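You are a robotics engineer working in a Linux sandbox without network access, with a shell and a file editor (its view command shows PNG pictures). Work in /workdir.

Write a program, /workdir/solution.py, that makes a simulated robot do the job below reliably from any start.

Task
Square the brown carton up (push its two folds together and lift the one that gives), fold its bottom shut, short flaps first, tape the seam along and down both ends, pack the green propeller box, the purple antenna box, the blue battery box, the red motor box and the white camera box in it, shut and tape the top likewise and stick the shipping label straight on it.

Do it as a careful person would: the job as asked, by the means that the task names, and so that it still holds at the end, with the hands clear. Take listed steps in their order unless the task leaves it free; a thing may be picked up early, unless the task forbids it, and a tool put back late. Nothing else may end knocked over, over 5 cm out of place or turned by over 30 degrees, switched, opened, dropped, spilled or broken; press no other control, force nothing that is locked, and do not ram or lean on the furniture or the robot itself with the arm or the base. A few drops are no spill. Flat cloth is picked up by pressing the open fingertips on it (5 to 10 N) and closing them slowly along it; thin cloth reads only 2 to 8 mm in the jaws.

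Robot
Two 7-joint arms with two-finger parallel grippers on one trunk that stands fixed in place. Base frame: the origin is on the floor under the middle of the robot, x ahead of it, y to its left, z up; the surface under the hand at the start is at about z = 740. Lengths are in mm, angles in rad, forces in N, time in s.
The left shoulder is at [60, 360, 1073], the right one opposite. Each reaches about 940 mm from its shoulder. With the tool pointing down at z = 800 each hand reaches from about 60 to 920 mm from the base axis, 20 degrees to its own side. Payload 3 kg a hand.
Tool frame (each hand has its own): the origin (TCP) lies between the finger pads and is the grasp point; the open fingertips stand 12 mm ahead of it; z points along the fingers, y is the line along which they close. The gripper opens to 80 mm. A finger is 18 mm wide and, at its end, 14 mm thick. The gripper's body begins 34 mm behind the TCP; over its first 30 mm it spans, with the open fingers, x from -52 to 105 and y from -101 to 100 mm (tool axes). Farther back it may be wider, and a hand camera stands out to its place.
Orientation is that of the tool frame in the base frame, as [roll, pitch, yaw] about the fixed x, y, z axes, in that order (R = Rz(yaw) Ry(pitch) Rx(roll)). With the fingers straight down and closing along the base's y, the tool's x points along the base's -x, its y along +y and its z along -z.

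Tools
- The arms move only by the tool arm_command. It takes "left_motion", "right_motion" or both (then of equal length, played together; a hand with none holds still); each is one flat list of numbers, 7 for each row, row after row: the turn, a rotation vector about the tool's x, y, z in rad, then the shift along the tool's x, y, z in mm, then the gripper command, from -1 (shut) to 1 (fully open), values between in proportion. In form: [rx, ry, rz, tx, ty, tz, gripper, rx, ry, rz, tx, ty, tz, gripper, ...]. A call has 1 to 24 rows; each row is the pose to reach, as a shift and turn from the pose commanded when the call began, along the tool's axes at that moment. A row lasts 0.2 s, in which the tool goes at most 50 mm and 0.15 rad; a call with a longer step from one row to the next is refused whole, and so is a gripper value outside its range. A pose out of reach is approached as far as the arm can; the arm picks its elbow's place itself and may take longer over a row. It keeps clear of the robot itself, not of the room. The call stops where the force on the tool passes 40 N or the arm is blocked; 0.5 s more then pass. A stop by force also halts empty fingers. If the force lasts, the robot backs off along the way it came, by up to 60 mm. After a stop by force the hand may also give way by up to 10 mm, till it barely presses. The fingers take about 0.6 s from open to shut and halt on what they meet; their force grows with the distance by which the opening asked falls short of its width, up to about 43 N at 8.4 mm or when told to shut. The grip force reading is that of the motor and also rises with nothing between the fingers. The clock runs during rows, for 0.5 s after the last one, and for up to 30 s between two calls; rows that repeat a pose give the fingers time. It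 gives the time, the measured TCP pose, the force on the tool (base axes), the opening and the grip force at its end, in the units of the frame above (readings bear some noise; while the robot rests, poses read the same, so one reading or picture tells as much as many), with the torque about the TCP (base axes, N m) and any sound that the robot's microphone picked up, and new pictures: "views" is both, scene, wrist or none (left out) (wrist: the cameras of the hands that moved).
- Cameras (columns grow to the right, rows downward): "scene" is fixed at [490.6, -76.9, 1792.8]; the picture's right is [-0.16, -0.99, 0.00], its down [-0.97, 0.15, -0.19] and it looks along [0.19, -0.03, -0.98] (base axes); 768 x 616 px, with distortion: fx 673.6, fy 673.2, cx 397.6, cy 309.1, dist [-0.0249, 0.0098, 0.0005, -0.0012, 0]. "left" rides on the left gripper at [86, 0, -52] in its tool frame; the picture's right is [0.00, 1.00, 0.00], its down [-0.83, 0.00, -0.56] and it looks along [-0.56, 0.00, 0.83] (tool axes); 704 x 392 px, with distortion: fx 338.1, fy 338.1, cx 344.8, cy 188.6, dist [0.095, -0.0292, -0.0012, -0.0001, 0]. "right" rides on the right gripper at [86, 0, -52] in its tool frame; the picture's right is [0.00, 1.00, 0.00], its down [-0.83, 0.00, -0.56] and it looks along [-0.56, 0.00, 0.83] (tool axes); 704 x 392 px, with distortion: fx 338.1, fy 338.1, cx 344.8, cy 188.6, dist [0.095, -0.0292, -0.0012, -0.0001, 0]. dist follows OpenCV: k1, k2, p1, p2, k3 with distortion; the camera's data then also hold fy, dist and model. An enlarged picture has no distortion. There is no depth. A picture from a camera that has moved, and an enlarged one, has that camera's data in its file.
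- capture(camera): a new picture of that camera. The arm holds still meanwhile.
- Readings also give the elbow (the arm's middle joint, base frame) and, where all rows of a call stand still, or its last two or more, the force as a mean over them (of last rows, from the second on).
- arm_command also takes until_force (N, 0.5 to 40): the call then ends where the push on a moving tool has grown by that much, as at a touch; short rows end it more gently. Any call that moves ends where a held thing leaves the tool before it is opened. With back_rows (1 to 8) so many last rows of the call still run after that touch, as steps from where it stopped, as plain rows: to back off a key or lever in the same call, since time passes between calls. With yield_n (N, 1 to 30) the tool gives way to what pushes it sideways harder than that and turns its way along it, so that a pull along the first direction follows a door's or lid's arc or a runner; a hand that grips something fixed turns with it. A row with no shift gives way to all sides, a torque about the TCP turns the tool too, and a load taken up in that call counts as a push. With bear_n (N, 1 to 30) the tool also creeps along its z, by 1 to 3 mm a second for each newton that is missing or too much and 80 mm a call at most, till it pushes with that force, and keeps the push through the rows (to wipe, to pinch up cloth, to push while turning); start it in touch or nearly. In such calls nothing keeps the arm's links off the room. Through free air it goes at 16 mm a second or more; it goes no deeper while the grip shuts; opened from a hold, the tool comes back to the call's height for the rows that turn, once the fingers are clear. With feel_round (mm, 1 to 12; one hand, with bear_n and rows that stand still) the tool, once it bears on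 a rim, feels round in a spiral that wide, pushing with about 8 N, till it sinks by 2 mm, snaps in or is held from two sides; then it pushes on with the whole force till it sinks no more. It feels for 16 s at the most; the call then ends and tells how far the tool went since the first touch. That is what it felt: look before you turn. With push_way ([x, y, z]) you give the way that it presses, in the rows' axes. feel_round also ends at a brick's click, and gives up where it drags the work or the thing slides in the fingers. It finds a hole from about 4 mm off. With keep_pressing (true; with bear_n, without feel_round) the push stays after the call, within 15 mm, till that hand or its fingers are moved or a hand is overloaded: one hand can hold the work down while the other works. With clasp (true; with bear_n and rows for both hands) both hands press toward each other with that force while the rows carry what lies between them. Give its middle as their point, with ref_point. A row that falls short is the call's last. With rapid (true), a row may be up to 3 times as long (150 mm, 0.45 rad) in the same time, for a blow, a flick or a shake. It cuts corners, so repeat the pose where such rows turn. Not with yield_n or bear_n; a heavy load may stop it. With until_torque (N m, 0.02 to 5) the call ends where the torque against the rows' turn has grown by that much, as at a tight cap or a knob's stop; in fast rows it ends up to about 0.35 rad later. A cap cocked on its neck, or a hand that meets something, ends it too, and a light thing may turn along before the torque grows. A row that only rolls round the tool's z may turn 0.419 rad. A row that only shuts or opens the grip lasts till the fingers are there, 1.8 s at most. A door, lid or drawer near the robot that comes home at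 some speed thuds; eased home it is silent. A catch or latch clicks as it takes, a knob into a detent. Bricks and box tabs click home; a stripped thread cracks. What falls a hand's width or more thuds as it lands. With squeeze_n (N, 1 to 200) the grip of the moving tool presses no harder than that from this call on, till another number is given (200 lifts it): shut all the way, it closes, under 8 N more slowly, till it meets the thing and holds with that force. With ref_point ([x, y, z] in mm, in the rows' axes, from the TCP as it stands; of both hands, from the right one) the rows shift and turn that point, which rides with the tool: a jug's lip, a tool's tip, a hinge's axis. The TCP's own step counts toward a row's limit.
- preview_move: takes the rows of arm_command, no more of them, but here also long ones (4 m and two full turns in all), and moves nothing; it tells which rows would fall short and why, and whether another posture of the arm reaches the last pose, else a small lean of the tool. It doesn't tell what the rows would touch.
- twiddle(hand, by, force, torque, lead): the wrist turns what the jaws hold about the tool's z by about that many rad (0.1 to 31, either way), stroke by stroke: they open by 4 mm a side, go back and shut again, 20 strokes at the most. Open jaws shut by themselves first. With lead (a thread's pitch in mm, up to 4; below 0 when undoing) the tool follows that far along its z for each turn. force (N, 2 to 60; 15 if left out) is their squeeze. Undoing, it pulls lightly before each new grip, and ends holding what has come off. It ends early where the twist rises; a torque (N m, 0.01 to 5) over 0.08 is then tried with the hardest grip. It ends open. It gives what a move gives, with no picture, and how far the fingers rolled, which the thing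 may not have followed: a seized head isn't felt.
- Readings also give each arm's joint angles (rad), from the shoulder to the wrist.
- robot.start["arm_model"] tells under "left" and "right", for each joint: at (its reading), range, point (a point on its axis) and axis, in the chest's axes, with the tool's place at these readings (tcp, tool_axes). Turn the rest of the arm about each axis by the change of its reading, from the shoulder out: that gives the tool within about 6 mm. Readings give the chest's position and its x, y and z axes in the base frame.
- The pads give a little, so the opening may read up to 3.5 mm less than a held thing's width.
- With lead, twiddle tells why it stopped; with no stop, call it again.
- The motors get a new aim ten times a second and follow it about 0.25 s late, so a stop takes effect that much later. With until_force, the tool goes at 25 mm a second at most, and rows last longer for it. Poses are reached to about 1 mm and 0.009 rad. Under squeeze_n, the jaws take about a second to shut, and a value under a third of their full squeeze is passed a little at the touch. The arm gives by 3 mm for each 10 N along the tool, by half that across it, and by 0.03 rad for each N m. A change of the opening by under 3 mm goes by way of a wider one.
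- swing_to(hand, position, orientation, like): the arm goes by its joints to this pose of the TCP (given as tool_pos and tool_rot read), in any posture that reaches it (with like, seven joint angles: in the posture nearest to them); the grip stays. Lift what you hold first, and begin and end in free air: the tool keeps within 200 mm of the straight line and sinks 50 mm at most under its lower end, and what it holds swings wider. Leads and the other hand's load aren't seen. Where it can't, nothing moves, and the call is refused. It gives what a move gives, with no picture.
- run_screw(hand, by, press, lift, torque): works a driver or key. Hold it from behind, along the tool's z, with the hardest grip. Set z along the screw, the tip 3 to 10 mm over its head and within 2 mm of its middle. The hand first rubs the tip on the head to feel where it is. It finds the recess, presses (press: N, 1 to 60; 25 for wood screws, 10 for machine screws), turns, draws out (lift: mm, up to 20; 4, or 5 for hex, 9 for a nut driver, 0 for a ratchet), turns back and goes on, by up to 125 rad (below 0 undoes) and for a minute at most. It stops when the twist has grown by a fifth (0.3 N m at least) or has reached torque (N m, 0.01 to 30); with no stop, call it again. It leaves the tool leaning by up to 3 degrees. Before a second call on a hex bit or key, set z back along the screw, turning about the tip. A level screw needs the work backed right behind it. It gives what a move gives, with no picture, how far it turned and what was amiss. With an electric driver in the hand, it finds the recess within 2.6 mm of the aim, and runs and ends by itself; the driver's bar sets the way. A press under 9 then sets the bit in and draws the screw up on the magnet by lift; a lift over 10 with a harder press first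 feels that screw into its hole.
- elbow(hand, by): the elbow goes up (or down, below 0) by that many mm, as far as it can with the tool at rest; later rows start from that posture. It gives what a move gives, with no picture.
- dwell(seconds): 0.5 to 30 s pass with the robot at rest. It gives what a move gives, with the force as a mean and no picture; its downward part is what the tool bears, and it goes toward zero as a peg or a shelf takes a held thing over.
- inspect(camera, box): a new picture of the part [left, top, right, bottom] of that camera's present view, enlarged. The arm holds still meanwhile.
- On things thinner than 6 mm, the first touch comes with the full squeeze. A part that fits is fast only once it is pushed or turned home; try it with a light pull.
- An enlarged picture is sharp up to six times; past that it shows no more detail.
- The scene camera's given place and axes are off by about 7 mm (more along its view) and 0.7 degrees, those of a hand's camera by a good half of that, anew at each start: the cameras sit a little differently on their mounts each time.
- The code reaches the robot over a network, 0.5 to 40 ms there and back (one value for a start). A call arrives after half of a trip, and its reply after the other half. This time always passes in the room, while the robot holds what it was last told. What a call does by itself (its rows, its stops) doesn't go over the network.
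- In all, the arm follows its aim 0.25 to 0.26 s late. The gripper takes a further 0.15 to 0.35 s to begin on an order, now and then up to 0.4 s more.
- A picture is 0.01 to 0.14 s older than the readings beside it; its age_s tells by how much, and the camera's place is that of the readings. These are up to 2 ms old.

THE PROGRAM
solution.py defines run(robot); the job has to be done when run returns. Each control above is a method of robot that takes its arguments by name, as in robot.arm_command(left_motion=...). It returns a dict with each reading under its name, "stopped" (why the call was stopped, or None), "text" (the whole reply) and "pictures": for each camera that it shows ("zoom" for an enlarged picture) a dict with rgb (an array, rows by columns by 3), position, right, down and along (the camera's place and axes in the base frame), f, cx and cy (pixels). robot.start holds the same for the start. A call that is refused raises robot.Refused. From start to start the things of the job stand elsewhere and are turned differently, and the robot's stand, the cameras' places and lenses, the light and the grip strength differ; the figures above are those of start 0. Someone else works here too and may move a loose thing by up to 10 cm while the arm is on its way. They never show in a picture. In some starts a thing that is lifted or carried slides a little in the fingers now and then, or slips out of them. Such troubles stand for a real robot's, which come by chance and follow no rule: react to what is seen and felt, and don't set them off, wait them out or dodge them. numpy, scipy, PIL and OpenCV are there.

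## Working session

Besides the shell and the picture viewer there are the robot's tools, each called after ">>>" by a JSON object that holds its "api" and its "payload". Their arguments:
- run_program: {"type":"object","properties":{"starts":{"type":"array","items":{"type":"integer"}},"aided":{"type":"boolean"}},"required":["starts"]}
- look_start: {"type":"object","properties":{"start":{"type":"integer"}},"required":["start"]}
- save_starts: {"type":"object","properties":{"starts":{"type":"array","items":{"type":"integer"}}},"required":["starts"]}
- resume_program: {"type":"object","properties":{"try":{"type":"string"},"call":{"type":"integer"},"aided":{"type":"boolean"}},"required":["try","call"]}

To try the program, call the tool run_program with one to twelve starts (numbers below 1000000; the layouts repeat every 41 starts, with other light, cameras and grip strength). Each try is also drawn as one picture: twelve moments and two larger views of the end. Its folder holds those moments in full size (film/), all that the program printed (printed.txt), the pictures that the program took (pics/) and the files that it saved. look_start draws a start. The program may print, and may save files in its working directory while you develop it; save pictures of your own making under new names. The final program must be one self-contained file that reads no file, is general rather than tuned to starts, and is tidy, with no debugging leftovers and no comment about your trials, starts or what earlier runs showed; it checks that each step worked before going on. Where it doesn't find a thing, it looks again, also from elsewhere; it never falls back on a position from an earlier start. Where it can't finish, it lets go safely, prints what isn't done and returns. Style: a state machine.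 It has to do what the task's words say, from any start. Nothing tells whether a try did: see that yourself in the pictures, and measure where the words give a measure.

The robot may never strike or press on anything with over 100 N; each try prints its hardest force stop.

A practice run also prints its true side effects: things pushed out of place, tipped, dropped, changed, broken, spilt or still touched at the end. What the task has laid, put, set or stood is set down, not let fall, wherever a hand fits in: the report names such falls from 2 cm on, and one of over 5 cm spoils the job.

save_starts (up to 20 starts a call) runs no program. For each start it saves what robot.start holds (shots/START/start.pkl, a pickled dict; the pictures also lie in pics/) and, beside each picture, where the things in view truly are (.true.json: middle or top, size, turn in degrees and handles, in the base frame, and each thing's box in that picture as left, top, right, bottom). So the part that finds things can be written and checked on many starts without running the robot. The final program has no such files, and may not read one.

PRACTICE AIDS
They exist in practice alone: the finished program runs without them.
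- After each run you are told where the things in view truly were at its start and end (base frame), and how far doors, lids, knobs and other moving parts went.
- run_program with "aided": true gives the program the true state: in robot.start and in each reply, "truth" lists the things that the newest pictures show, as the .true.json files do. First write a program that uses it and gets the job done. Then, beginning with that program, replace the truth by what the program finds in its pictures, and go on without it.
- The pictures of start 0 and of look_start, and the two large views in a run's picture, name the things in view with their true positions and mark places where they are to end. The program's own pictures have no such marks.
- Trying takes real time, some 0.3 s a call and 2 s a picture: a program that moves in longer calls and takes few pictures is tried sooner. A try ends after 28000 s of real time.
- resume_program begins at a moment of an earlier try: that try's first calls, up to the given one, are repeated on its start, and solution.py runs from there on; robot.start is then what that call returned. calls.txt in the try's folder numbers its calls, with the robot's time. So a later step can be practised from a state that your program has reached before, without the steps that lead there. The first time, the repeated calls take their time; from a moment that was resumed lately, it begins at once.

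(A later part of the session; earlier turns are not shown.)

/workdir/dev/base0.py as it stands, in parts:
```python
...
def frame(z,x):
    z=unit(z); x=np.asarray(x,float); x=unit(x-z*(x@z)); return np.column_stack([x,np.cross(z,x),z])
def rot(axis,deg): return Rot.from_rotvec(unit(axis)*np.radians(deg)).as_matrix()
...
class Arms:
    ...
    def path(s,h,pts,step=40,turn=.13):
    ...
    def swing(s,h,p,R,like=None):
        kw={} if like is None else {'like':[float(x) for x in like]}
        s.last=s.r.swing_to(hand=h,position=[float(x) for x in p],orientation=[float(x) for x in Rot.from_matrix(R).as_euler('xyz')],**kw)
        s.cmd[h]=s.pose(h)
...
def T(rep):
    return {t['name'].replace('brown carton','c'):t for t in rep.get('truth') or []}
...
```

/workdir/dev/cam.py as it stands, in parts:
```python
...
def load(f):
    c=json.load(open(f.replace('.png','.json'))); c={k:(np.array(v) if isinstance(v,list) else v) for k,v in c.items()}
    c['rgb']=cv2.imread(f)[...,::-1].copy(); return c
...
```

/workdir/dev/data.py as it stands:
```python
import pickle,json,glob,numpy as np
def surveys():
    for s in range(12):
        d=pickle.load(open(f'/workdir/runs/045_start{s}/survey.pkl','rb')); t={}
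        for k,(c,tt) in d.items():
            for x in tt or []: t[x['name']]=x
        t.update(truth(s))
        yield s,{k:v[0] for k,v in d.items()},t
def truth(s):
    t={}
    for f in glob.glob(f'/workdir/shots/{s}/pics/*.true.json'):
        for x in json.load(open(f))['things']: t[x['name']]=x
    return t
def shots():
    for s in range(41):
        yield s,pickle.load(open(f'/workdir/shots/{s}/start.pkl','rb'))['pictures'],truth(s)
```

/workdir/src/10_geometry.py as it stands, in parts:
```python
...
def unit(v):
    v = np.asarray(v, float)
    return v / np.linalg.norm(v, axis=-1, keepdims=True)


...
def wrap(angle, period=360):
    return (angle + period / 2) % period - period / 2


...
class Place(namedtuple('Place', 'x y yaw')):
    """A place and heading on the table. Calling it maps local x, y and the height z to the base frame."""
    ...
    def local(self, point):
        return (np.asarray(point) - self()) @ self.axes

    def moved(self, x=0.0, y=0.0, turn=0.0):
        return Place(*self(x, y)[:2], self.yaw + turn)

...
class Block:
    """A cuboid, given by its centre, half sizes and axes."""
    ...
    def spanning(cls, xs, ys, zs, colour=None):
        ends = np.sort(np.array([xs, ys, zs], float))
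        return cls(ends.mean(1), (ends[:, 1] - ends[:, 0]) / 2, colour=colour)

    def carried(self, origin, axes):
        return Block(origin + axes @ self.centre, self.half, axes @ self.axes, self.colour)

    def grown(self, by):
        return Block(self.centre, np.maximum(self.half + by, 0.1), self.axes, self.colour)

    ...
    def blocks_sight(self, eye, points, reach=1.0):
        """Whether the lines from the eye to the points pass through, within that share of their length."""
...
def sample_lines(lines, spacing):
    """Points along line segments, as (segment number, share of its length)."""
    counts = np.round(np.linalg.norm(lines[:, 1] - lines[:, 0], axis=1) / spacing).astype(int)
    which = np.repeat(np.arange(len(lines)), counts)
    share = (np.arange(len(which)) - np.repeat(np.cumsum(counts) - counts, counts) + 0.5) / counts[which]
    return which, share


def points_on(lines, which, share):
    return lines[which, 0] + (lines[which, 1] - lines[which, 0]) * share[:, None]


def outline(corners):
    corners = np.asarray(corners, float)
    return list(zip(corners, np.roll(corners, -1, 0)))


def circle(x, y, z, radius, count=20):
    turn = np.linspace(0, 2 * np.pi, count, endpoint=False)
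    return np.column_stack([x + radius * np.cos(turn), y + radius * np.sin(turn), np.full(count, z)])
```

View /workdir/dev/m0.png

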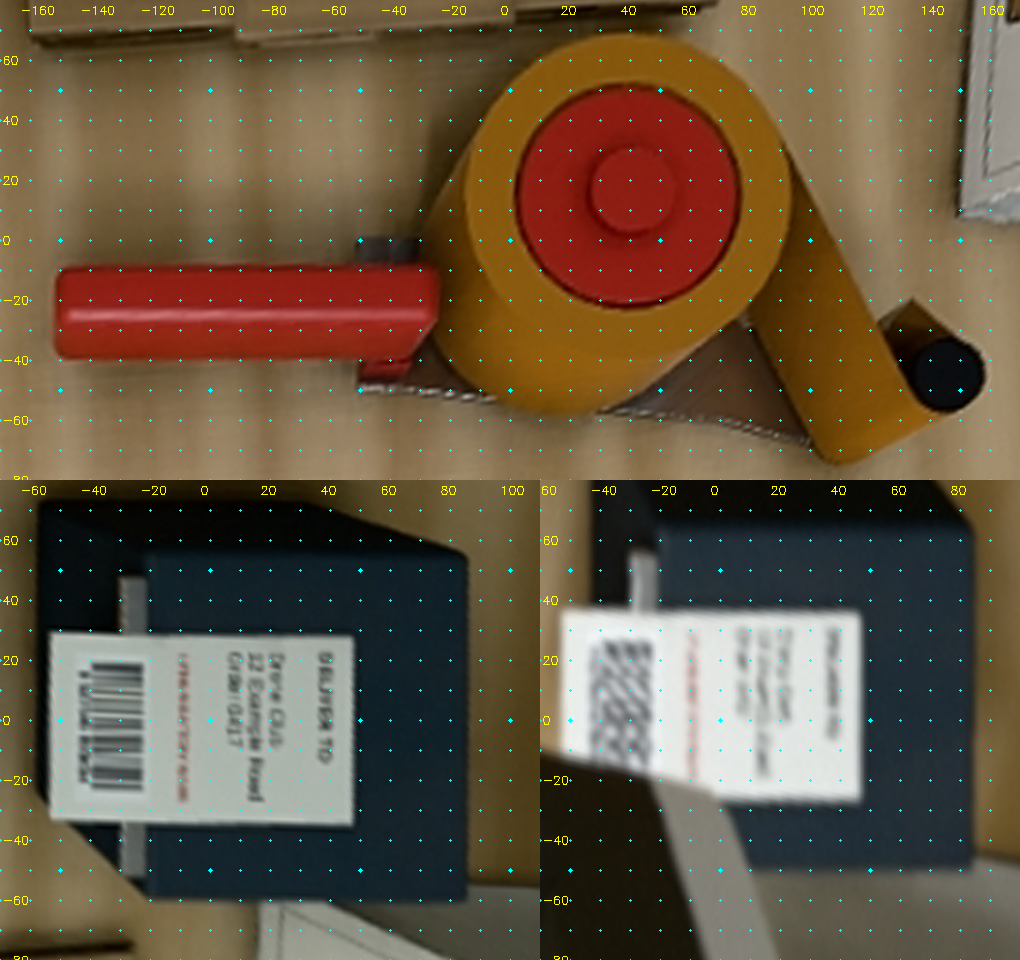

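```bash
cd /workdir; cat > src/20_shapes.py <<'E'

# ---------------------------------------------------------------- shapes of the things

CARD = 3.6                      # thickness of the card
HALF_LONG, HALF_SHORT = 106.8, 76.8     # from the carton's middle to the middle of a wall
FLAP = 75.0
LONG_HINGE, SHORT_HINGE = 50.5, 46.9    # from half the walls' height to the flaps' hinges
MIDDLE = {'inverted': TABLE + 126.2, 'upright': TABLE + 52.2}    # half the walls' height
BOXES = {'green': (104, 36, 24), 'purple': (88, 28, 26), 'blue': (72, 38, 32),
         'red': (44, 44, 34), 'white': (40, 40, 32)}
LABEL_HEIGHT = TABLE + 75
GUN_HEIGHT = TABLE + 29


class Shape:
    """What a thing looks like about its place: solid blocks, further edges and spots of known colour."""

    def __init__(self, blocks=(), lines=(), spots=(), hull=None, spacing=8):
        self.blocks, self.spots, self.spacing = list(blocks), list(spots), spacing
        self.lines = np.concatenate([b.edges() for b in blocks] + [np.reshape(lines, (-1, 2, 3))])
        self.hull = self.blocks if hull is None else hull


def box_shape(colour, size):
    length, width, height = size
    return Shape([Block([0, 0, TABLE + height / 2], [length / 2, width / 2, height / 2], colour=colour)], spacing=4)


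def flat_shape():
    """The folded carton: the short panel lies on top at +y, the long one at -y."""
    low, high = TABLE + 7.5, TABLE + 12
    lines = [([-125.5, -180, high], [125.5, -180, high]), ([-122, 180, low], [122, 180, low])]
    for s in (-1, 1):
        lines += [([s * 125.5, -180, high], [s * 125.5, 28, high]), ([s * 122, 32, high - 2], [s * 122, 180, low])]
        lines += [([s * 52, y, high - 1], [s * 122, y, high - 1]) for y in (28, 28, 32, 32)]
    inside = [(x, y, high) for x in (-105, 0, 105) for y in (-160, -60, 80, 160)]
    return Shape(lines=lines, spots=[('brown', np.array(inside, float))],
                 hull=[Block.spanning((-126, 126), (-183, 183), (TABLE, high + 1))])


def carton_shape(attitude, short_a=0.0, short_b=0.0, long_a=0.0, long_b=0.0, skew=0.0):
    """The opened carton, its long walls along x when it stands and along y when it lies.

    The upper flaps at -x, +x, -y and +y are bent inward by the given angles.
    """
    lean = rot(Z, -skew)
    blocks = []
    for s, short, long in ((-1, short_a, long_a), (1, short_b, long_b)):
        for centre, axes, half, hinge, angle in (
                (lean @ Y * s * HALF_SHORT, rot(Z, 90 * s), 105, LONG_HINGE, long),
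                (X * s * HALF_LONG, lean @ rot(Z, 90 - 90 * s), 73, SHORT_HINGE, short)):
            bent = rot(Y, -angle)
            below = 0 if attitude == 'upright' else FLAP
            wall = Block.spanning((-CARD / 2, CARD / 2), (-half - 2, half + 2), (-hinge - below, hinge))
            flap = Block(Z * hinge + bent @ Z * FLAP / 2, (CARD / 2, half, FLAP / 2), bent)
            blocks += [wall.carried(centre, axes), flap.carried(centre, axes)]
    if attitude == 'lying':
        middle = TABLE + CARD / 2 + HALF_SHORT * np.cos(np.radians(skew))
        return Shape([b.carried(Z * middle, np.column_stack([Y, Z, X])) for b in blocks], spacing=10)
    return Shape([b.carried(Z * MIDDLE[attitude], np.eye(3)) for b in blocks], spacing=10)


def gun_shape():
    """The tape gun on its side, nose along +x."""
    top = TABLE + 54
    handle = Block.spanning((-152, -25), (-28.6, -6.6), (GUN_HEIGHT - 13, GUN_HEIGHT + 13), 'red')
    lines = outline(circle(36, 8, top, 54)) + outline(circle(36, 8, top, 37)) + outline(circle(142, -51, top, 12, 10))
    spots = [('red', circle(36, 8, top, 27, 12)), ('orange', circle(36, 8, top, 46, 12))]
    hull = [handle, Block.spanning((-50, 154), (-64, -15), (TABLE, top + 4)),
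            Block.spanning((-18, 90), (-15, 62), (TABLE, top + 4))]
    return Shape([handle], lines, spots, hull, spacing=6)


def feeder_shape():
    """The label on its feeder, the free end at -x."""
    body = Block.spanning((-18, 88), (-58, 58), (TABLE, LABEL_HEIGHT - 1.5))
    label = Block.spanning((-50, 50), (-31, 31), (LABEL_HEIGHT - 0.2, LABEL_HEIGHT), 'white')
    beside = [(x, y, LABEL_HEIGHT) for x, y in ((0, 45), (0, -45), (40, 45), (40, -45), (70, 35), (70, 0), (70, -35))]
    return Shape([body, label], spots=[('dark', np.array(beside))], spacing=6,
                 hull=[Block.spanning((-27, 91), (-60, 60), (TABLE, LABEL_HEIGHT)), label])


def board_shape(lean=27.0):
    """The instruction board, its foot along y at x = 0."""
    axes = rot(Y, lean)
    face = Block(Z * TABLE + axes @ [1, 0, 148], (1, 210, 148), axes, 'white')
    return Shape([face], spacing=12, hull=[face.grown(2), Block.spanning((100, 193), (-210, 210), (TABLE, TABLE + 200))])


def shirts_shape():
    pile = Block.spanning((-122, 122), (-108, 108), (TABLE, TABLE + 62), 'orange')
    return Shape([pile], spacing=15, hull=[pile.grown(4)])


def pads_shape(opening):
    """Edges of the dark finger pads, in the tool's frame."""
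    lines = []
    for s in (-1, 1):
        face, back = s * (opening / 2 + 3), s * (opening / 2 + 10.5)
        lines += [([8.7, back, 9], [8.7, back, -8.5]), ([8.7, back, -8.5], [-8.7, back, -8.5]),
                  ([8.7, face, 9.5], [8.7, back, 9.5]), ([-8.7, face, -8.5], [-8.7, back, -8.5])]
    return np.array(lines, float)

E
cat > src/30_vision.py <<'E'

# ---------------------------------------------------------------- vision

EDGE_BINS = 12                  # directions of edges that are told apart
UNSEEN = 0.15                   # what a point out of sight counts for
Fit = namedtuple('Fit', 'place extra edges colour seen')


def ramp(value, zero, one):
    return np.clip((value - zero) / (one - zero), 0, 1)


# Colours, from the logarithms of red/green, blue/green and brightness, each relative to the table's.
COLOURS = {
    'red': lambda a, b, v: ramp(a, .35, .6) * ramp(b, -.8, -.5),
    'green': lambda a, b, v: ramp(a, -.25, -.45) * ramp(b, .3, .1),
    'blue': lambda a, b, v: ramp(a, -.35, -.55) * ramp(b, .45, .65),
    'purple': lambda a, b, v: ramp(a, -.3, -.15) * ramp(b, .45, .65),
    'orange': lambda a, b, v: ramp(b, -.45, -.75),
    'white': lambda a, b, v: ramp(b, .08, .2) * ramp(b, .7, .55) * ramp(a, -.5, -.35) * ramp(v, -.8, -.4),
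    'brown': lambda a, b, v: ramp(np.abs(a), .25, .15) * ramp(b, .22, .12) * ramp(b, -.7, -.5),
    'dark': lambda a, b, v: ramp(v, -.4, -.7) * ramp(b, -.2, .1),
}


class View:
    """An undistorted picture with its camera, and maps of its edges and colours."""

    def __init__(self, picture):
        self.eye = np.array(picture['position'], float)
        self.axes = np.column_stack([picture['right'], picture['down'], picture['along']])
        self.focal = np.array([picture['f'], picture.get('fy', picture['f'])])
        self.centre = np.array([picture['cx'], picture['cy']])
        self.height, self.width = picture['rgb'].shape[:2]
        lens = np.array([[self.focal[0], 0, self.centre[0]], [0, self.focal[1], self.centre[1]], [0, 0, 1]])
        u, v = cv2.initUndistortRectifyMap(lens, np.array(picture.get('dist', np.zeros(5)), float), None, lens,
                                           (self.width, self.height), cv2.CV_32FC1)
        self.rgb = cv2.remap(picture['rgb'], u, v, cv2.INTER_CUBIC, borderMode=cv2.BORDER_REPLICATE)
        self.valid = (u > 2) & (u < self.width - 3) & (v > 2) & (v < self.height - 3)
        self.valid[[0, -1]] = self.valid[:, [0, -1]] = False
        self.wood = np.zeros(3)
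        self.maps = {}

    def project(self, points):
        seen = (points - self.eye) @ self.axes
        return self.centre + self.focal * seen[..., :2] / np.maximum(seen[..., 2:], 1.0)

    def on_plane(self, pixels, z):
        pixels = np.asarray(pixels, float)
        rays = np.concatenate([(pixels - self.centre) / self.focal, np.ones_like(pixels[..., :1])], -1) @ self.axes.T
        return self.eye + rays * (z - self.eye[2]) / np.minimum(rays[..., 2:], -1e-3)

    def cover(self, blocks):
        """Leave out the parts of the picture that these blocks fill."""
        mask = np.zeros((self.height, self.width), np.uint8)
        for block in blocks:
            corners = block.corners()
            ahead = (corners - self.eye) @ self.axes[:, 2] > 10
            if ahead.sum() > 3:
                cv2.fillConvexPoly(mask, cv2.convexHull(self.project(corners[ahead]).astype(np.int32)), 1)
        self.valid &= mask == 0

    def tones(self):
        if 'tones' not in self.maps:
            red, green, blue = np.moveaxis(np.log(cv2.GaussianBlur(self.rgb.astype(np.float32), (0, 0), .8) + 4), -1, 0)
            self.maps['tones'] = np.stack([red - green, blue - green, green])
        return self.maps['tones']

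    def colour(self, name):
        if name not in self.maps:
            share = COLOURS[name](*(self.tones() - self.wood[:, None, None].astype(np.float32)))
            self.maps[name] = np.where(self.valid, share, np.nan).astype(np.float32)
        return self.maps[name]

    def edges(self, spread=0):
        """Per direction, how surely a sharp edge runs through each pixel, or within the spread of it."""
        if ('edges', spread) in self.maps:
            return self.maps['edges', spread]
        if spread:
            near = np.ones((2 * spread + 1,) * 2, np.uint8)
            maps = [cv2.GaussianBlur(cv2.dilate(m, near), (0, 0), spread / 2) - cv2.blur(m, (41, 41))
                    for m in self.edges()]
        else:
            picture = np.log(self.rgb.astype(np.float32) + 12)
            fine, broad = (self.gradient_forms(picture, sigma) for sigma in (.9, 3.))
            maps = []
            for angle in np.arange(EDGE_BINS) * np.pi / EDGE_BINS:
                weights = np.float32([np.cos(angle) ** 2, np.sin(2 * angle), np.sin(angle) ** 2])
                across = np.maximum(fine @ weights, 0)
                along = np.maximum(fine[..., 0] + fine[..., 2] - across, 0)
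                sharp = np.sqrt(across) - .7 * np.sqrt(along) - np.sqrt(np.maximum(broad @ weights, 0))
                sharp = np.maximum(sharp - .003, 0)
                maps.append(sharp / (sharp + .025))
        self.maps['edges', spread] = np.where(self.valid, np.array(maps), np.float32(UNSEEN))
        return self.maps['edges', spread]

    @staticmethod
    def gradient_forms(picture, sigma):
        smooth = cv2.GaussianBlur(picture, (0, 0), sigma)
        du, dv = (cv2.Sobel(smooth, cv2.CV_32F, *order, scale=1 / 8) for order in ((1, 0), (0, 1)))
        return np.stack([cv2.transform(p, np.full((1, 3), 1 / 3)) for p in (du * du, du * dv, dv * dv)], -1)

    def index(self, pixels):
        u = np.clip(pixels[..., 0] + .5, 0, self.width - 1).astype(np.int32)
        return np.clip(pixels[..., 1] + .5, 0, self.height - 1).astype(np.int32), u

    def colour_at(self, name, points):
        """The share of the colour at these points; NaN where they are out of sight."""
        return self.colour(name)[self.index(self.project(points))]

    def crossings(self, points, tangents):
        """For points of edges: their pixels, the normals in the picture and the normals' bins."""
        pixels = self.project(points)
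        way = self.project(points + tangents) - pixels
        normals = unit(np.stack([-way[:, 1], way[:, 0] + 1e-9], -1))
        bins = np.round(np.arctan2(normals[:, 1], normals[:, 0]) * EDGE_BINS / np.pi).astype(int) % EDGE_BINS
        return pixels, normals, bins

    def edges_at(self, pixels, bins):
        """Edge evidence at pixels (points by offsets), interpolated."""
        u = np.clip(pixels[..., 0], 0, self.width - 1)
        v = np.clip(pixels[..., 1], 0, self.height - 1) + bins[:, None] * self.height
        return cv2.remap(self.edges().reshape(-1, self.width), u.astype(np.float32), v.astype(np.float32),
                         cv2.INTER_LINEAR)

    def blobs(self, name, z, least):
        """Where the larger patches of a colour lie, if at this height."""
        mask = cv2.morphologyEx((self.colour(name) > .5).astype(np.uint8), cv2.MORPH_CLOSE, np.ones((5, 5), np.uint8))
        _, _, stats, centres = cv2.connectedComponentsWithStats(mask)
        found = []
        for area, centre in zip(stats[1:, cv2.CC_STAT_AREA], centres[1:]):
            point = self.on_plane(centre, z)
            size = area * (np.linalg.norm(point - self.eye) / self.focal[0]) ** 2
            if size > least:
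                found.append((point, size))
        return found


def in_sight(view, points, blocks):
    pulled = points + unit(view.eye - points) * .8
    free = np.ones(len(points), bool)
    for block in blocks:
        free &= ~block.grown(-.05).blocks_sight(view.eye, pulled)
    return free


def placed(blocks, place):
    return [b.carried(place(), place.axes) for b in blocks]


def visible_edges(view, shape, place, screens=(), thin=1):
    """The samples of a shape's edges that nothing hides from this view."""
    which, share = sample_lines(shape.lines, shape.spacing * thin)
    points = place() + points_on(shape.lines, which, share) @ place.axes.T
    free = in_sight(view, points, placed(shape.blocks, place) + list(screens))
    return which[free], share[free]


def colour_probes(view, shape, place, screens=()):
    """Local points that should show a colour (+1), and points just outside the outline that should not (-1)."""
    probes = [(name, points, 1) for name, points in shape.spots]
    eye = place.local(view.eye)
    for block in shape.blocks:
        if block.colour:
            rim = shape.spacing
            inner, outer = block.grown(-rim).edges(), block.grown(rim).edges()
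            inner, outer = (points_on(e, *sample_lines(e, 3 * rim)) for e in (inner, outer))
            probes += [(block.colour, inner, 1),
                       (block.colour, outer[~block.grown(rim / 2).blocks_sight(eye, outer, np.inf)], -1)]
    probes = [(n, p[in_sight(view, place() + p @ place.axes.T, screens)], s) for n, p, s in probes]
    return [p for p in probes if len(p[1])]


def colour_score(view, probes, place, shifts):
    """How well the colours agree, from -1 to 1, for each shift of the place."""
    total, count = np.zeros(len(shifts)), 0
    for name, points, sign in probes:
        share = view.colour_at(name, place() + points @ place.axes.T + shifts[:, None])
        total += sign * np.nan_to_num(share, nan=.3).mean(1)
        count += sign > 0
    return total / max(count, 1)


def search(shape, views, about, radius, turns, screens=(), keep=3):
    """The most likely places within a radius of a place, with headings turned by the given angles."""
    step = max(shape.spacing * .8, radius / 25)
    steps = np.arange(-(radius // step), radius // step + 1) * step
    shifts = np.array([(x, y, 0) for x in steps for y in steps])
    scores = np.zeros((len(turns), len(shifts)))
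    for view in views:
        spread = int(np.clip(.6 * step * view.focal[0] / np.linalg.norm(view.eye - about(z=TABLE + 40)), 2, 12))
        for row, turn in zip(scores, turns):
            place = about.moved(turn=turn)
            which, share = visible_edges(view, shape, place, screens, thin=2.5)
            if len(which):
                points = place() + points_on(shape.lines, which, share) @ place.axes.T
                bins = view.crossings(points, unit(np.diff(shape.lines[which], axis=1)[:, 0]) @ place.axes.T)[2]
                row += view.edges(spread)[(bins, *view.index(view.project(points + shifts[:, None])))].mean(1)
            row += .5 * colour_score(view, colour_probes(view, shape, place, screens), place, shifts)
    found = []
    for rank in np.argsort(scores, axis=None)[:-300:-1]:
        turn, shift = np.unravel_index(rank, scores.shape)
        place = Place(*(about.xy + shifts[shift, :2]), about.yaw + turns[turn])
        if all(place.gap(p) > 2.5 * step or abs(wrap(place.yaw - p.yaw)) > 15 for p in found):
            found.append(place)
        if len(found) == keep:
            break
    return found


def align(lines_of, values, spans, views, samples_of):
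    """Refine parameters till the lines that they give lie on the pictures' edges.

    The first three parameters are searched together and the others one by one, in narrowing ranges.
    """
    values, spans = np.array(values, float), np.array(spans, float)
    grid = np.array(list(itertools.product(np.linspace(-1, 1, 9), repeat=3)))
    line = np.linspace(-1, 1, 25)
    for scale in (1, .45, .18, .06):
        lines = lines_of(values)
        nudged = [lines_of(values + .01 * d) for d in np.diag(spans)]
        profiles, slopes = [], []
        for view in views:
            which, share = samples_of(view, values)
            points = points_on(lines, which, share)
            pixels, normals, bins = view.crossings(points, unit(lines[which, 1] - lines[which, 0]))
            inside = view.valid[view.index(pixels)]
            if inside.sum() < 5:
                continue
            slope = np.column_stack([((view.project(points_on(n, which, share)) - pixels) * normals).sum(1)
                                     for n in nudged])[inside] * 100 * scale
            reach = np.abs(slope[:, :3]).sum(1).mean() * 2 + 2
            offsets = np.linspace(-reach, reach, 81)
            profile = view.edges_at(pixels[inside, None] + normals[inside, None] * offsets[:, None], bins[inside])
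            blur = max(.4, np.abs(slope[:, :3]).max(1).mean() / 7) * 40 / reach
            profiles.append(cv2.GaussianBlur(profile, (2 * int(3 * blur + 1) + 1, 1), blur))
            slopes.append(slope * 40 / reach)
        if not profiles:
            break
        profile, slope = np.concatenate(profiles), np.concatenate(slopes)
        rows = np.arange(len(profile))

        def best(trials):
            columns = np.clip(trials @ slope.T + 40.5, 0, 80).astype(np.int32)
            return trials[np.argmax(profile[rows, columns].mean(1) - 1e-4 * (trials ** 2).sum(1))]

        step = best(np.pad(grid, ((0, 0), (0, len(values) - 3))))
        for k in range(3, len(values)):
            step = best(step + np.outer(line, np.eye(len(values))[k]))
        values += step * spans * scale
    return values


def judge(shape, place, views, screens=()):
    """How well edges and colours agree with the shape at this place, and how much of it the best view shows."""
    edges, colours, seen = [], [], []
    for view in views:
        which, share = visible_edges(view, shape, place, screens)
        points = place() + points_on(shape.lines, which, share) @ place.axes.T
        pixels, normals, bins = view.crossings(points, unit(np.diff(shape.lines[which], axis=1)[:, 0]) @ place.axes.T)
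        inside = view.valid[view.index(pixels)]
        if inside.sum() > 5:
            across = pixels[inside, None] + normals[inside, None] * np.linspace(-1, 1, 3)[:, None]
            edges.append(view.edges_at(across, bins[inside]).max(1).mean())
            colours.append(colour_score(view, colour_probes(view, shape, place, screens), place, np.zeros((1, 3)))[0])
            seen.append(inside.mean())
    if not seen:
        return 0.0, 0.0, 0.0
    weights = np.square(seen)
    return np.average(edges, weights=weights), np.average(colours, weights=weights), max(seen)


def refine(make, views, place, extra=(), extra_spans=(), screens=(), span=None):
    """Fit a shape's place, and the further parameters of its maker, from a near guess."""
    shape = make(*extra)
    size = np.abs(shape.lines[..., :2]).max()
    span = span or shape.spacing

    def lines_of(values):
        pose = Place(*values[:3])
        return pose() + make(*values[3:]).lines @ pose.axes.T

    def samples_of(view, values):
        return visible_edges(view, make(*values[3:]), Place(*values[:3]), screens)

    values = align(lines_of, [*place, *extra], [span, span, np.degrees(span / size), *extra_spans], views, samples_of)
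    place, extra = Place(*values[:3]), tuple(values[3:])
    return Fit(place, extra, *judge(make(*extra), place, views, screens))


def merit(fit):
    return (fit.edges + fit.colour) * min(1.0, .3 + fit.seen)


def calibrate(views, origin, axes, opening):
    """How far the hand's camera truly sits from its given place, in the tool's axes, from its view of the pads."""
    pads = pads_shape(opening)
    samples = sample_lines(pads, 1.0)

    def lines_of(values):
        return origin + (pads - values) @ axes.T

    tries = [align(lines_of, start, [4, 4, 4], views, lambda *_: samples)
             for start in itertools.product((-4, 4), repeat=3)]

    def evidence(values):
        lines = lines_of(values)
        pixels, _, bins = views[0].crossings(points_on(lines, *samples), unit(np.diff(lines[samples[0]], axis=1)[:, 0]))
        return views[0].edges_at(pixels[:, None], bins).mean()

    best = max(tries, key=evidence)
    return best, evidence(best)

E
cat > dev/lib.py <<'E'
import sys,glob,time,pickle,json
sys.path.insert(0,'/workdir/dev')
for _f in sorted(glob.glob('/workdir/src/[1-9]*.py')): exec(compile(open(_f).read(),_f,'exec'))
from data import *
np.set_printoptions(precision=2,suppress=True,linewidth=200)
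CT=np.column_stack([[0,1,0],unit([-.827,0,-.562]),unit([-.562,0,.827])])
def draw(view,lines,im=None,col=(0,255,255),sc=2):
    if im is None: im=cv2.resize(view.rgb[...,::-1],None,fx=sc,fy=sc,interpolation=cv2.INTER_CUBIC)
    for p in view.project(np.asarray(lines).reshape(-1,3)):
        if np.abs(p).max()<5000: cv2.circle(im,tuple(((p+.5)*sc*8-4).astype(int)),8,col,-1,cv2.LINE_AA,3)
    return im
def drawfit(view,shape,place,im=None,col=(0,255,255),sc=2):
    w,s=visible_edges(view,shape,place)
    return draw(view,place()+points_on(shape.lines,w,s)@place.axes.T,im,col,sc)
E
cat > dev/t1.py <<'E'
exec(open('/workdir/dev/lib.py').read())
ims=[];res=[]
for s in range(41):
    d=pickle.load(open(f'/workdir/shots/{s}/start.pkl','rb'))
    for h in HANDS:
        t=time.time()
        v=View(d['pictures'][h]); o=np.array(d[h+'_tool_pos']); R=Rotation.from_euler('xyz',d[h+'_tool_rot']).as_matrix()
        off,e=calibrate([v],o,R,d[h+'_opening'])
        given=(v.eye-o)@R; Rg=Rotation.from_matrix(R.T@v.axes@CT.T).as_rotvec(degrees=True)
        res.append([*off,e,*given,*Rg])
        if s in(0,3,12,20):
            P=pads_shape(d[h+'_opening']); im=draw(v,o+(points_on(P,*sample_lines(P,1.))-off)@R.T)
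            ims.append(np.hstack([im[520:,160:480],im[520:,880:1200]]))
res=np.array(res); print(time.time()-t); print(res.mean(0),res.std(0),res.min(0),res.max(0),sep='\n')
cv2.imwrite('/workdir/dev/m0.png',np.vstack([np.hstack(ims[i:i+2]) for i in range(0,8,2)]))
E
python dev/t1.py
```

```text
0.19551944732666016
[  0.56   0.19  -4.6    0.51  86.42  -0.08 -51.85   0.    -0.02  -0.02]
[3.38 2.99 4.11 0.07 0.33 0.3  0.29 0.06 0.05 0.06]
[ -8.56  -6.37 -10.16   0.34  85.7   -0.72 -52.3   -0.14  -0.13  -0.23]
[  9.14   7.18   9.14   0.62  87.1    0.57 -50.6    0.11   0.09   0.13]
```

View /workdir/dev/m0.png

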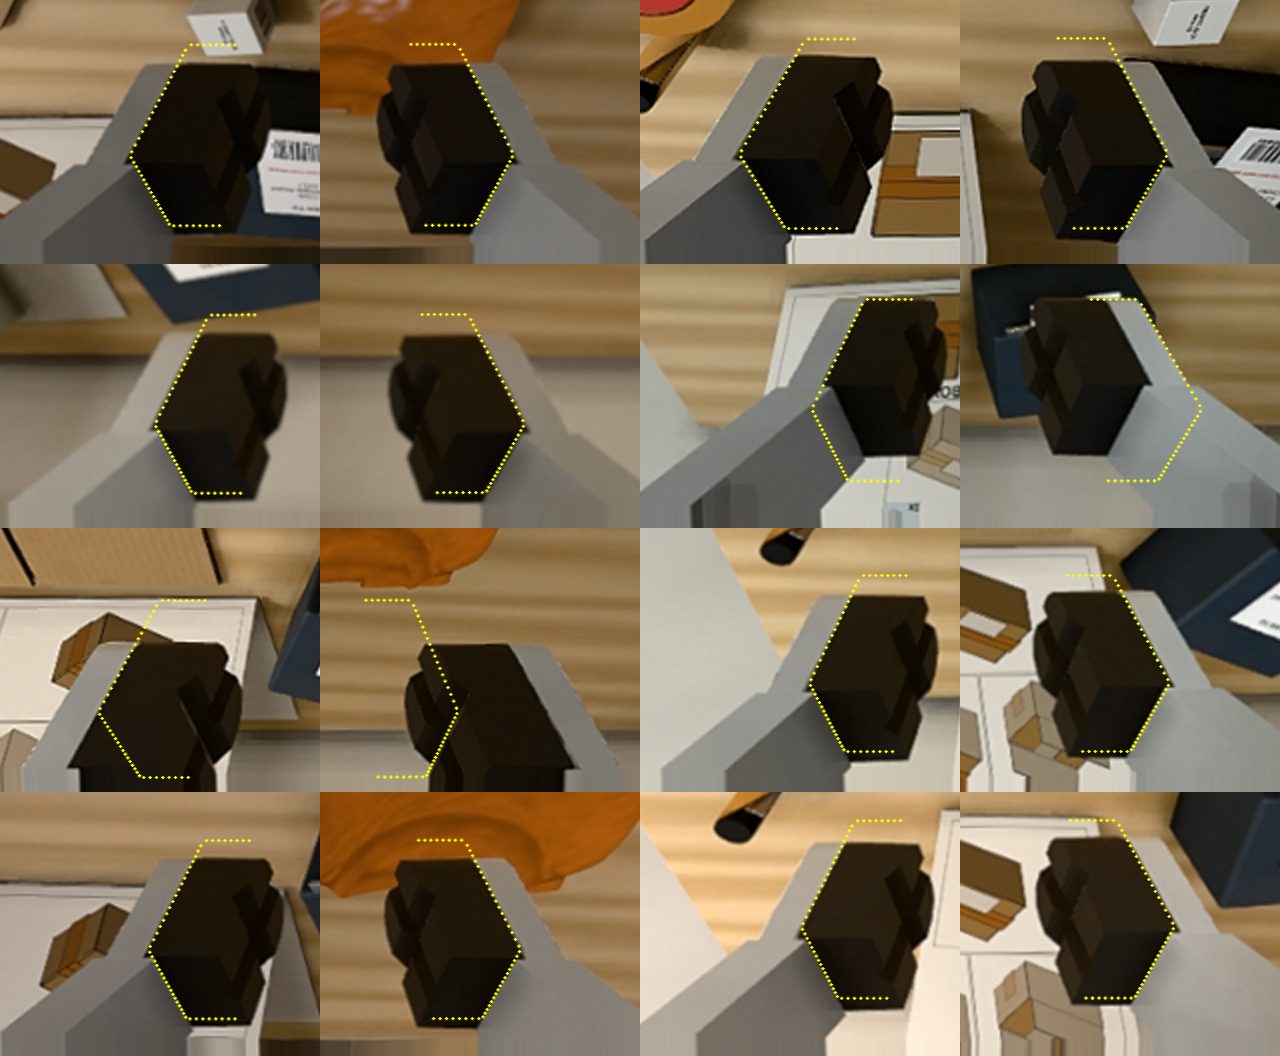

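```bash
cd /workdir; python - <<'E'
import re
s=open('src/30_vision.py').read()
i=s.index('def calibrate(')
s=s[:i]+'''def calibrate(view, origin, axes, opening):
    """How the hand's camera truly sits, from its view of the pads: a shift in the tool's axes and a roll.

    Also gives how well the pads' outline was matched.
    """
    pads = pads_shape(opening)
    which, share = sample_lines(pads, 1.0)
    local = points_on(pads, which, share)
    points = origin + local @ axes.T
    pixels, normals, bins = view.crossings(points, unit(np.diff(pads[which], axis=1)[:, 0]) @ axes.T)
    middles = view.project(origin + np.outer(np.sign(local[:, 1]), Y * (opening / 2 + 3)) @ axes.T)
    outward = 2.5 * normals * np.sign(((pixels - middles) * normals).sum(1, keepdims=True))
    shifts = np.array(list(itertools.product(np.arange(-14, 14.1), repeat=3)))
    trials = view.project(points - (shifts @ axes.T)[:, None])
    bright = np.where(view.valid, view.tones()[2], np.nan)
    contrast = np.clip(bright[view.index(trials + outward)] - bright[view.index(trials - outward)], -.8, .8)
    guess = shifts[np.argmax(np.nan_to_num(contrast, nan=.2).mean(1))]

    def lines_of(values):
        return view.eye + (origin + (pads - values[:3]) @ axes.T - view.eye) @ rot(view.axes[:, 2], values[3])

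    values = align(lines_of, [*guess, 0], [1.5, 1.5, 1.5, 1], [view], lambda *_: (which, share))
    pixels = view.project(points_on(lines_of(values), which, share))
    return values[:3], values[3], view.edges_at(pixels[:, None], bins).mean()

'''
open('src/30_vision.py','w').write(s)
E
cat > dev/t1.py <<'E'
exec(open('/workdir/dev/lib.py').read())
from scipy.optimize import minimize
D=[]
for s in range(41):
    d=pickle.load(open(f'/workdir/shots/{s}/start.pkl','rb'))
    for h in HANDS:
        v=View(d['pictures'][h]); o=np.array(d[h+'_tool_pos']); R=Rotation.from_euler('xyz',d[h+'_tool_rot']).as_matrix()
        D.append((s,v,o,R,d[h+'_opening']))
p=np.array([8.7,-8.7,-4,9.,10.5,10.5,10.5,10.])
def pads_shape(opening):
    xf,xr,z0,z1,y0,y1,y2,y3=p; L=[]
    for s in(-1,1):
        y=lambda a:s*(opening/2+a)
        L+=[([xf,y(y1),z1-.7],[xf,y(y0),z0]),([xf,y(y3),z0],[xr,y(y2),z0]),([xf,y(2.5),z1],[xf,y(y1-.5),z1]),([xr,y(3),z0],[xr,y(y2),z0])]
    return np.array(L,float)
for it in range(4):
    C=[calibrate(v,o,R,op) for s,v,o,R,op in D]
    res=np.array([[*c[0],c[1],c[2]] for c in C]); print(p,res.mean(0),res.std(0),res.min(0),res.max(0),sep='\n')
    if it==3: break
    w,sh=sample_lines(pads_shape(80),1.)
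    def sc(q):
        global p; p=q; t=0
        for (s,v,o,R,op),c in list(zip(D,C))[::2]:
            L=v.eye+(o+(pads_shape(op)-c[0])@R.T-v.eye)@rot(v.axes[:,2],c[1])
            px,n,b=v.crossings(points_on(L,w,sh),unit(np.diff(L[w],axis=1)[:,0]))
            t+=v.edges_at(px[:,None]+n[:,None]*np.linspace(-1,1,3)[:,None],b).mean()
        return -t
    q=p.copy()
    for st in(.6,.3,.1):
        for k in (1,3,5,6,7):
            q=min((q+np.eye(8)[k]*st*j for j in range(-4,5)),key=sc)
    p=q; m=res[:,:3].mean(0); p[:2]-=m[0]; p[2:4]-=m[2]
ims=[]
for (s,v,o,R,op),c in zip(D,C):
    if s in(0,3,12,20):
        P=pads_shape(op); im=draw(v,v.eye+(o+(points_on(P,*sample_lines(P,1.))-c[0])@R.T-v.eye)@rot(v.axes[:,2],c[1]))
        ims.append(np.hstack([im[560:,160:480],im[560:,880:1200]]))
cv2.imwrite('/workdir/dev/m0.png',np.vstack([np.hstack(ims[i:i+2]) for i in range(0,8,2)]))
E
time python dev/t1.py
```

```text
[ 8.7 -8.7 -4.   9.  10.5 10.5 10.5 10. ]
[ 1.38  0.14 -1.11  0.02  0.55]
[3.49 2.63 4.49 0.18 0.05]
[-11.94  -5.57 -10.75  -0.46   0.42]
[ 8.75  5.24 12.11  0.39  0.64]
[  7.32 -11.58  -2.89  11.91  10.5   10.5   10.1   10.3 ]
[0.14 0.21 0.17 0.04 0.79]
[3.28 2.6  4.55 0.24 0.12]
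[-7.93 -5.56 -9.23 -0.54  0.45]
[ 6.98  5.17 11.6   0.55  0.9 ]
[  7.18 -11.72  -3.06  11.64  10.5   10.5   10.1   10.2 ]
[-0.06  0.22  0.03  0.04  0.79]
[3.28 2.59 4.55 0.24 0.12]
[-8.12 -5.56 -9.35 -0.53  0.48]
[ 6.81  5.17 11.42  0.53  0.9 ]
[  7.24 -11.66  -3.09  11.61  10.5   10.5   10.1   10.2 ]
[-0.    0.21 -0.    0.04  0.79]
[3.27 2.59 4.54 0.25 0.12]
[-8.09 -5.54 -9.4  -0.53  0.45]
[ 6.85  5.17 11.42  0.55  0.9 ]
real	4m19.737s
user	3m23.044s
sys	0m48.759s
```

View /workdir/dev/m0.png

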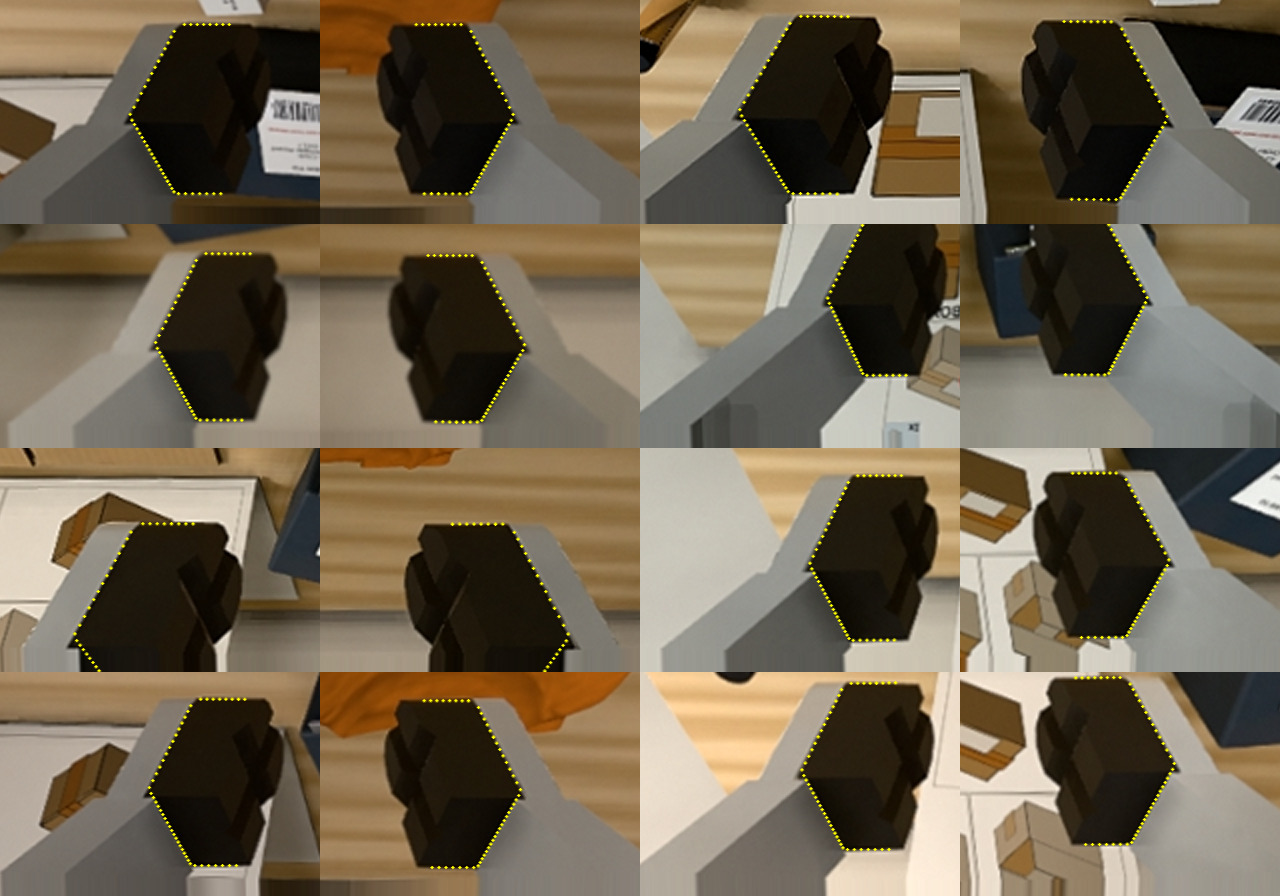

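```bash
cd /workdir; python - <<'E'
s=open('src/20_shapes.py').read()
i=s.index('def pads_shape(')
s=s[:i]+'''def pads_shape(opening):
    """Edges of the dark finger pads, in the tool's frame."""
    lines = []
    for s in (-1, 1):
        face, back = s * (opening / 2 + 2), s * (opening / 2 + 9.2)
        lines += [([9.2, back, 9.3], [9.2, back, -4.3]), ([9.2, back - s * .3, -4.3], [-9.2, back - s * .3, -4.3]),
                  ([9.2, face, 10], [9.2, back - s, 10]), ([-9.2, face, -4.3], [-9.2, back, -4.3])]
    return np.array(lines, float)


def finger_blocks(opening):
    """The fingers, a little enlarged, in the tool's frame."""
    blocks = []
    for s in (-1, 1):
        face = opening / 2
        blocks += [Block.spanning((-11, 11), (s * (face - 2), s * (face + 16)), (-8, 13)),
                   Block.spanning((-12, 12), (s * (face + 4), s * (face + 22)), (-14, -2)),
                   Block.spanning((-12, 12), (s * (face + 6), s * (face + 29)), (-36, -9))]
    return blocks

'''
open('src/20_shapes.py','w').write(s)
E
cat >> src/30_vision.py <<'E'

def best_fit(make, views, guesses, **options):
    fits = [refine(make, views, guess, **options) for guess in guesses]
    return max(fits, key=merit, default=None)


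def patches(views, colour, z, least, most):
    """Places on the table where patches of a colour and of about the right size are seen."""
    found = []
    for view in views:
        for point, size in view.blobs(colour, z, least):
            on_table = 200 < point[0] < 1150 and -850 < point[1] < 750
            if size < most and on_table and all(np.linalg.norm(point - p) > 20 for p in found):
                found.append(point)
    return found


def showing(views, point):
    return [v for v in views if v.valid[v.index(v.project(point))]]


def find_box(views, colour, size, screens=()):
    length, width, height = size
    shape, fits = box_shape(colour, size), []
    turns = np.arange(0, 90 if length == width else 180, 7.5)
    for point in patches(views, colour, TABLE + height / 2, .2 * length * width, 4 * length * width):
        near = showing(views, point)
        guesses = search(shape, near, Place(*point[:2], 0), 20, turns, screens, keep=2)
        fits.append(best_fit(lambda: shape, near, guesses, screens=screens))
    return max(fits, key=merit, default=None)


def find_gun(views, screens=()):
    shape, fits = gun_shape(), []
    for hub in patches(views, 'red', TABLE + 54, 2500, 9000):
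        near = showing(views, hub)
        poses = [Place(*hub[:2], yaw).moved(-36, -8) for yaw in range(-180, 180, 5)]
        pose = max(poses, key=lambda p: sum(colour_score(v, colour_probes(v, shape, p), p, np.zeros((1, 3)))[0]
                                            for v in near))
        guesses = search(shape, near, pose, 15, np.arange(-6, 7, 3), screens, keep=1)
        fits.append(best_fit(lambda: shape, near, guesses, screens=screens))
    return max(fits, key=merit, default=None)


def find_feeder(views):
    shape, fits = feeder_shape(), []
    for point in patches(views, 'white', LABEL_HEIGHT, 1500, 12000):
        near = showing(views, point)
        if any(np.nanmax(np.r_[0, v.colour_at('dark', circle(*point, 55))]) > .5 for v in near):
            fits.append(best_fit(lambda: shape, near, search(shape, near, Place(*point[:2], 0), 25,
                                                             np.arange(-180, 180, 8), keep=2)))
    return max(fits, key=merit, default=None)


def find_large(shape, views, about, radius, turns):
    """Find a large thing in a wide area: roughly first, then finely."""
    guesses = [search(shape, views, rough, 16, np.arange(-4, 5, 2), keep=1)[0]
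               for rough in search(shape, views, about, radius, turns, keep=4)]
    return best_fit(lambda: shape, views, guesses)

E
cat >> dev/lib.py <<'E'
import os
def calib(s):
    f=f'/workdir/dev/cal/{s}.pkl'
    if not os.path.exists(f):
        os.makedirs('/workdir/dev/cal',exist_ok=True); d=pickle.load(open(f'/workdir/shots/{s}/start.pkl','rb')); out={}
        for h in HANDS:
            o=np.array(d[h+'_tool_pos']); R=Rotation.from_euler('xyz',d[h+'_tool_rot']).as_matrix()
            out[h]=calibrate(View(d['pictures'][h]),o,R,d[h+'_opening'])
        pickle.dump(out,open(f,'wb'))
    return pickle.load(open(f,'rb'))
def mkview(pic,s,h,op=80,cal=True):
    v=View(pic); R=v.axes@CT.T; o=v.eye-R@[86.42,-.08,-51.85]
    if cal:
        c=calib(s)[h]; v.eye=v.eye+R@c[0]; v.axes=rot(v.axes[:,2],c[1])@v.axes
    v.cover([b.carried(o,R) for b in finger_blocks(op)]); return v
def woodof(views):
    P=np.array([(x,y,TABLE) for x in range(420,800,10) for y in range(-650,300,10)],float); T=[]
    for v in views:
        i=v.index(v.project(P)); T.append(v.tones()[:,i[0],i[1]][:,v.valid[i]])
    w=np.median(np.hstack(T),axis=1)
    for v in views: v.wood=w
    return w
def sviews(s,P,cal=True):
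    V={k:mkview(P[k],s,k.strip('2'),cal=cal) for k in('left','left2','right','right2')}
    for h in HANDS: woodof([V[h],V[h+'2']])
    return V
def tplace(t,name):
    for k,v in t.items():
        if k.startswith(name): return Place(*v['centre'][:2],v['yaw']+(0 if 'gun' in k else 90))
def err(f,tp,per=360):
    if f is None: return 'NONE'
    return '%5.1f %5.1f %5.1f e%.2f c%.2f s%.2f'%(*(f.place.xy-tp.xy),wrap(f.place.yaw-tp.yaw,per),f.edges,f.colour,f.seen)
E
cat > dev/t2.py <<'E'
exec(open('/workdir/dev/lib.py').read())
E={}
for s,P,t in surveys():
    t0=time.time(); V=sviews(s,P); L=[V['left'],V['left2']]; R=[V['right'],V['right2']]; out=[]
    def rec(n,f,tp,per=360):
        E.setdefault(n,[]).append([*(f.place.xy-tp.xy),wrap(f.place.yaw-tp.yaw,per),f.edges,f.colour,f.seen] if f else [99]*6); out.append('%.1f'%(time.time()-t0))
    for c,sz in BOXES.items(): rec(c,find_box(L,c,sz),tplace(t,c+' '+{'red':'motor','white':'camera'}.get(c,'')),90 if sz[0]==sz[1] else 180)
    rec('gun',find_gun(R),tplace(t,'red tape'))
    rec('label',find_feeder(L),tplace(t,'shipping'))
    tp=Place(*t['brown carton']['centre'][:2],t['brown carton']['yaw']+90).moved(0,-75)
    rec('flat',find_large(flat_shape(),[V['left2'],V['right2'],V['right']],Place(620,-220,0),250,np.arange(-180,180,6)),tp)
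print(out)
for n,e in E.items():
    e=np.array(e); print(n,'med',np.median(e,0),'\n  min',e.min(0),'\n  max',e.max(0))
pickle.dump(E,open('/workdir/dev/E.pkl','wb'))
E
time python dev/t2.py
```

```text
Traceback (most recent call last):
  File "/workdir/dev/t2.py", line 10, in <module>
    tp=Place(*t['brown carton']['centre'][:2],t['brown carton']['yaw']+90).moved(0,-75)
              ~^^^^^^^^^^^^^^^^
KeyError: 'brown carton'

real	2m27.733s
user	2m28.334s
sys	0m5.377s
```

```bash
cd /workdir; cat >> dev/lib.py <<'E'
def tflat(t):
    if 'brown carton' in t: return Place(*t['brown carton']['centre'][:2],t['brown carton']['yaw']+90).moved(0,-75)
    v=t['brown carton inside']; return Place(*v['top'][:2],v['yaw']+90).moved(45,-75)
E
sed -i "s/^    tp=Place.*/    tp=tflat(t)/" dev/t2.py; export OMP_NUM_THREADS=1; time python -m cProfile -s tottime dev/t2.py | head -48 | cut -c1-150
```

```text
         6418363 function calls (6402286 primitive calls) in 152.122 seconds

   Ordered by: internal time

   ncalls  tottime  percall  cumtime  percall filename:lineno(function)
    60329   44.537    0.001   44.537    0.001 30_vision.py:44(project)
      225   24.476    0.109  122.216    0.543 30_vision.py:184(search)
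   199151    7.764    0.000   10.934    0.000 10_geometry.py:26(rot)
10857/10804    4.994    0.000    9.556    0.001 30_vision.py:75(edges)
    33764    4.678    0.000   10.842    0.000 30_vision.py:103(index)
     9454    4.328    0.000   29.010    0.003 30_vision.py:174(colour_score)
    76633    4.144    0.000    4.144    0.000 _methods.py:98(_clip)
     1576    4.106    0.003    5.735    0.004 30_vision.py:243(best)
    22516    3.521    0.000   16.835    0.001 30_vision.py:107(colour_at)
   181657    3.143    0.000    3.143    0.000 {method 'reduce' of 'numpy.ufunc' objects}
   118550    2.719    0.000    2.719    0.000 {method 'astype' of 'numpy.ndarray' objects}
   343381    2.507    0.000    2.507    0.000 {built-in method numpy.array}
      392    2.201    0.006   17.281    0.044 30_vision.py:211(align)
     3452    2.080    0.001    2.080    0.001 {GaussianBlur}
    19134    1.995    0.000    2.690    0.000 10_geometry.py:98(blocks_sight)
    45136    1.931    0.000    1.931    0.000 10_geometry.py:119(points_on)
    26176    1.684    0.000    4.525    0.000 10_geometry.py:111(sample_lines)
   199161    1.632    0.000    2.196    0.000 _twodim_base_impl.py:176(eye)
    22460    1.572    0.000    3.379    0.000 _type_check_impl.py:373(nan_to_num)
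    85672    1.505    0.000    2.783    0.000 _linalg.py:2623(norm)
   100057    1.339    0.000    8.615    0.000 10_geometry.py:53(__call__)
    38493    1.288    0.000    3.588    0.000 _methods.py:117(_mean)
     9454    1.264    0.000   12.469    0.001 30_vision.py:159(colour_probes)
     3429    1.081    0.000    1.081    0.000 {remap}
      636    0.942    0.001    0.942    0.001 {blur}
    33252    0.791    0.000    4.695    0.000 30_vision.py:139(in_sight)
    10804    0.751    0.000    2.805    0.000 30_vision.py:111(crossings)
    54862    0.706    0.000    2.547    0.000 10_geometry.py:21(unit)
    38493    0.637    0.000    0.744    0.000 _methods.py:75(_count_reduce_items)
    76633    0.604    0.000    5.310    0.000 fromnumeric.py:2241(clip)
    10904    0.593    0.000    0.629    0.000 shape_base.py:380(stack)
    22460    0.573    0.000    0.573    0.000 _ufunclike_impl.py:70(isposinf)
   195574    0.563    0.000    6.221    0.000 fromnumeric.py:51(_wrapfunc)
      636    0.543    0.001    0.543    0.001 {dilate}
    10794    0.533    0.000    9.265    0.001 30_vision.py:151(visible_edges)
        2    0.492    0.246    1.890    0.945 30_vision.py:295(calibrate)
    22460    0.487    0.000    0.768    0.000 _type_check_impl.py:363(_getmaxmin)
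   212553    0.461    0.000    0.461    0.000 {built-in method numpy.zeros}
    34514    0.425    0.000    0.545    0.000 10_geometry.py:84(grown)
    38548    0.408    0.000    0.408    0.000 {method 'round' of 'numpy.ndarray' objects}
    33417    0.405    0.000    0.518    0.000 numeric.py:171(ones)
   199077    0.383    0.000   11.309    0.000 10_geometry.py:45(axes)
    26176    0.379    0.000    0.379    0.000 {method 'cumsum' of 'numpy.ndarray' objects}
real	2m32.597s
user	2m30.122s
sys	0m2.094s
```

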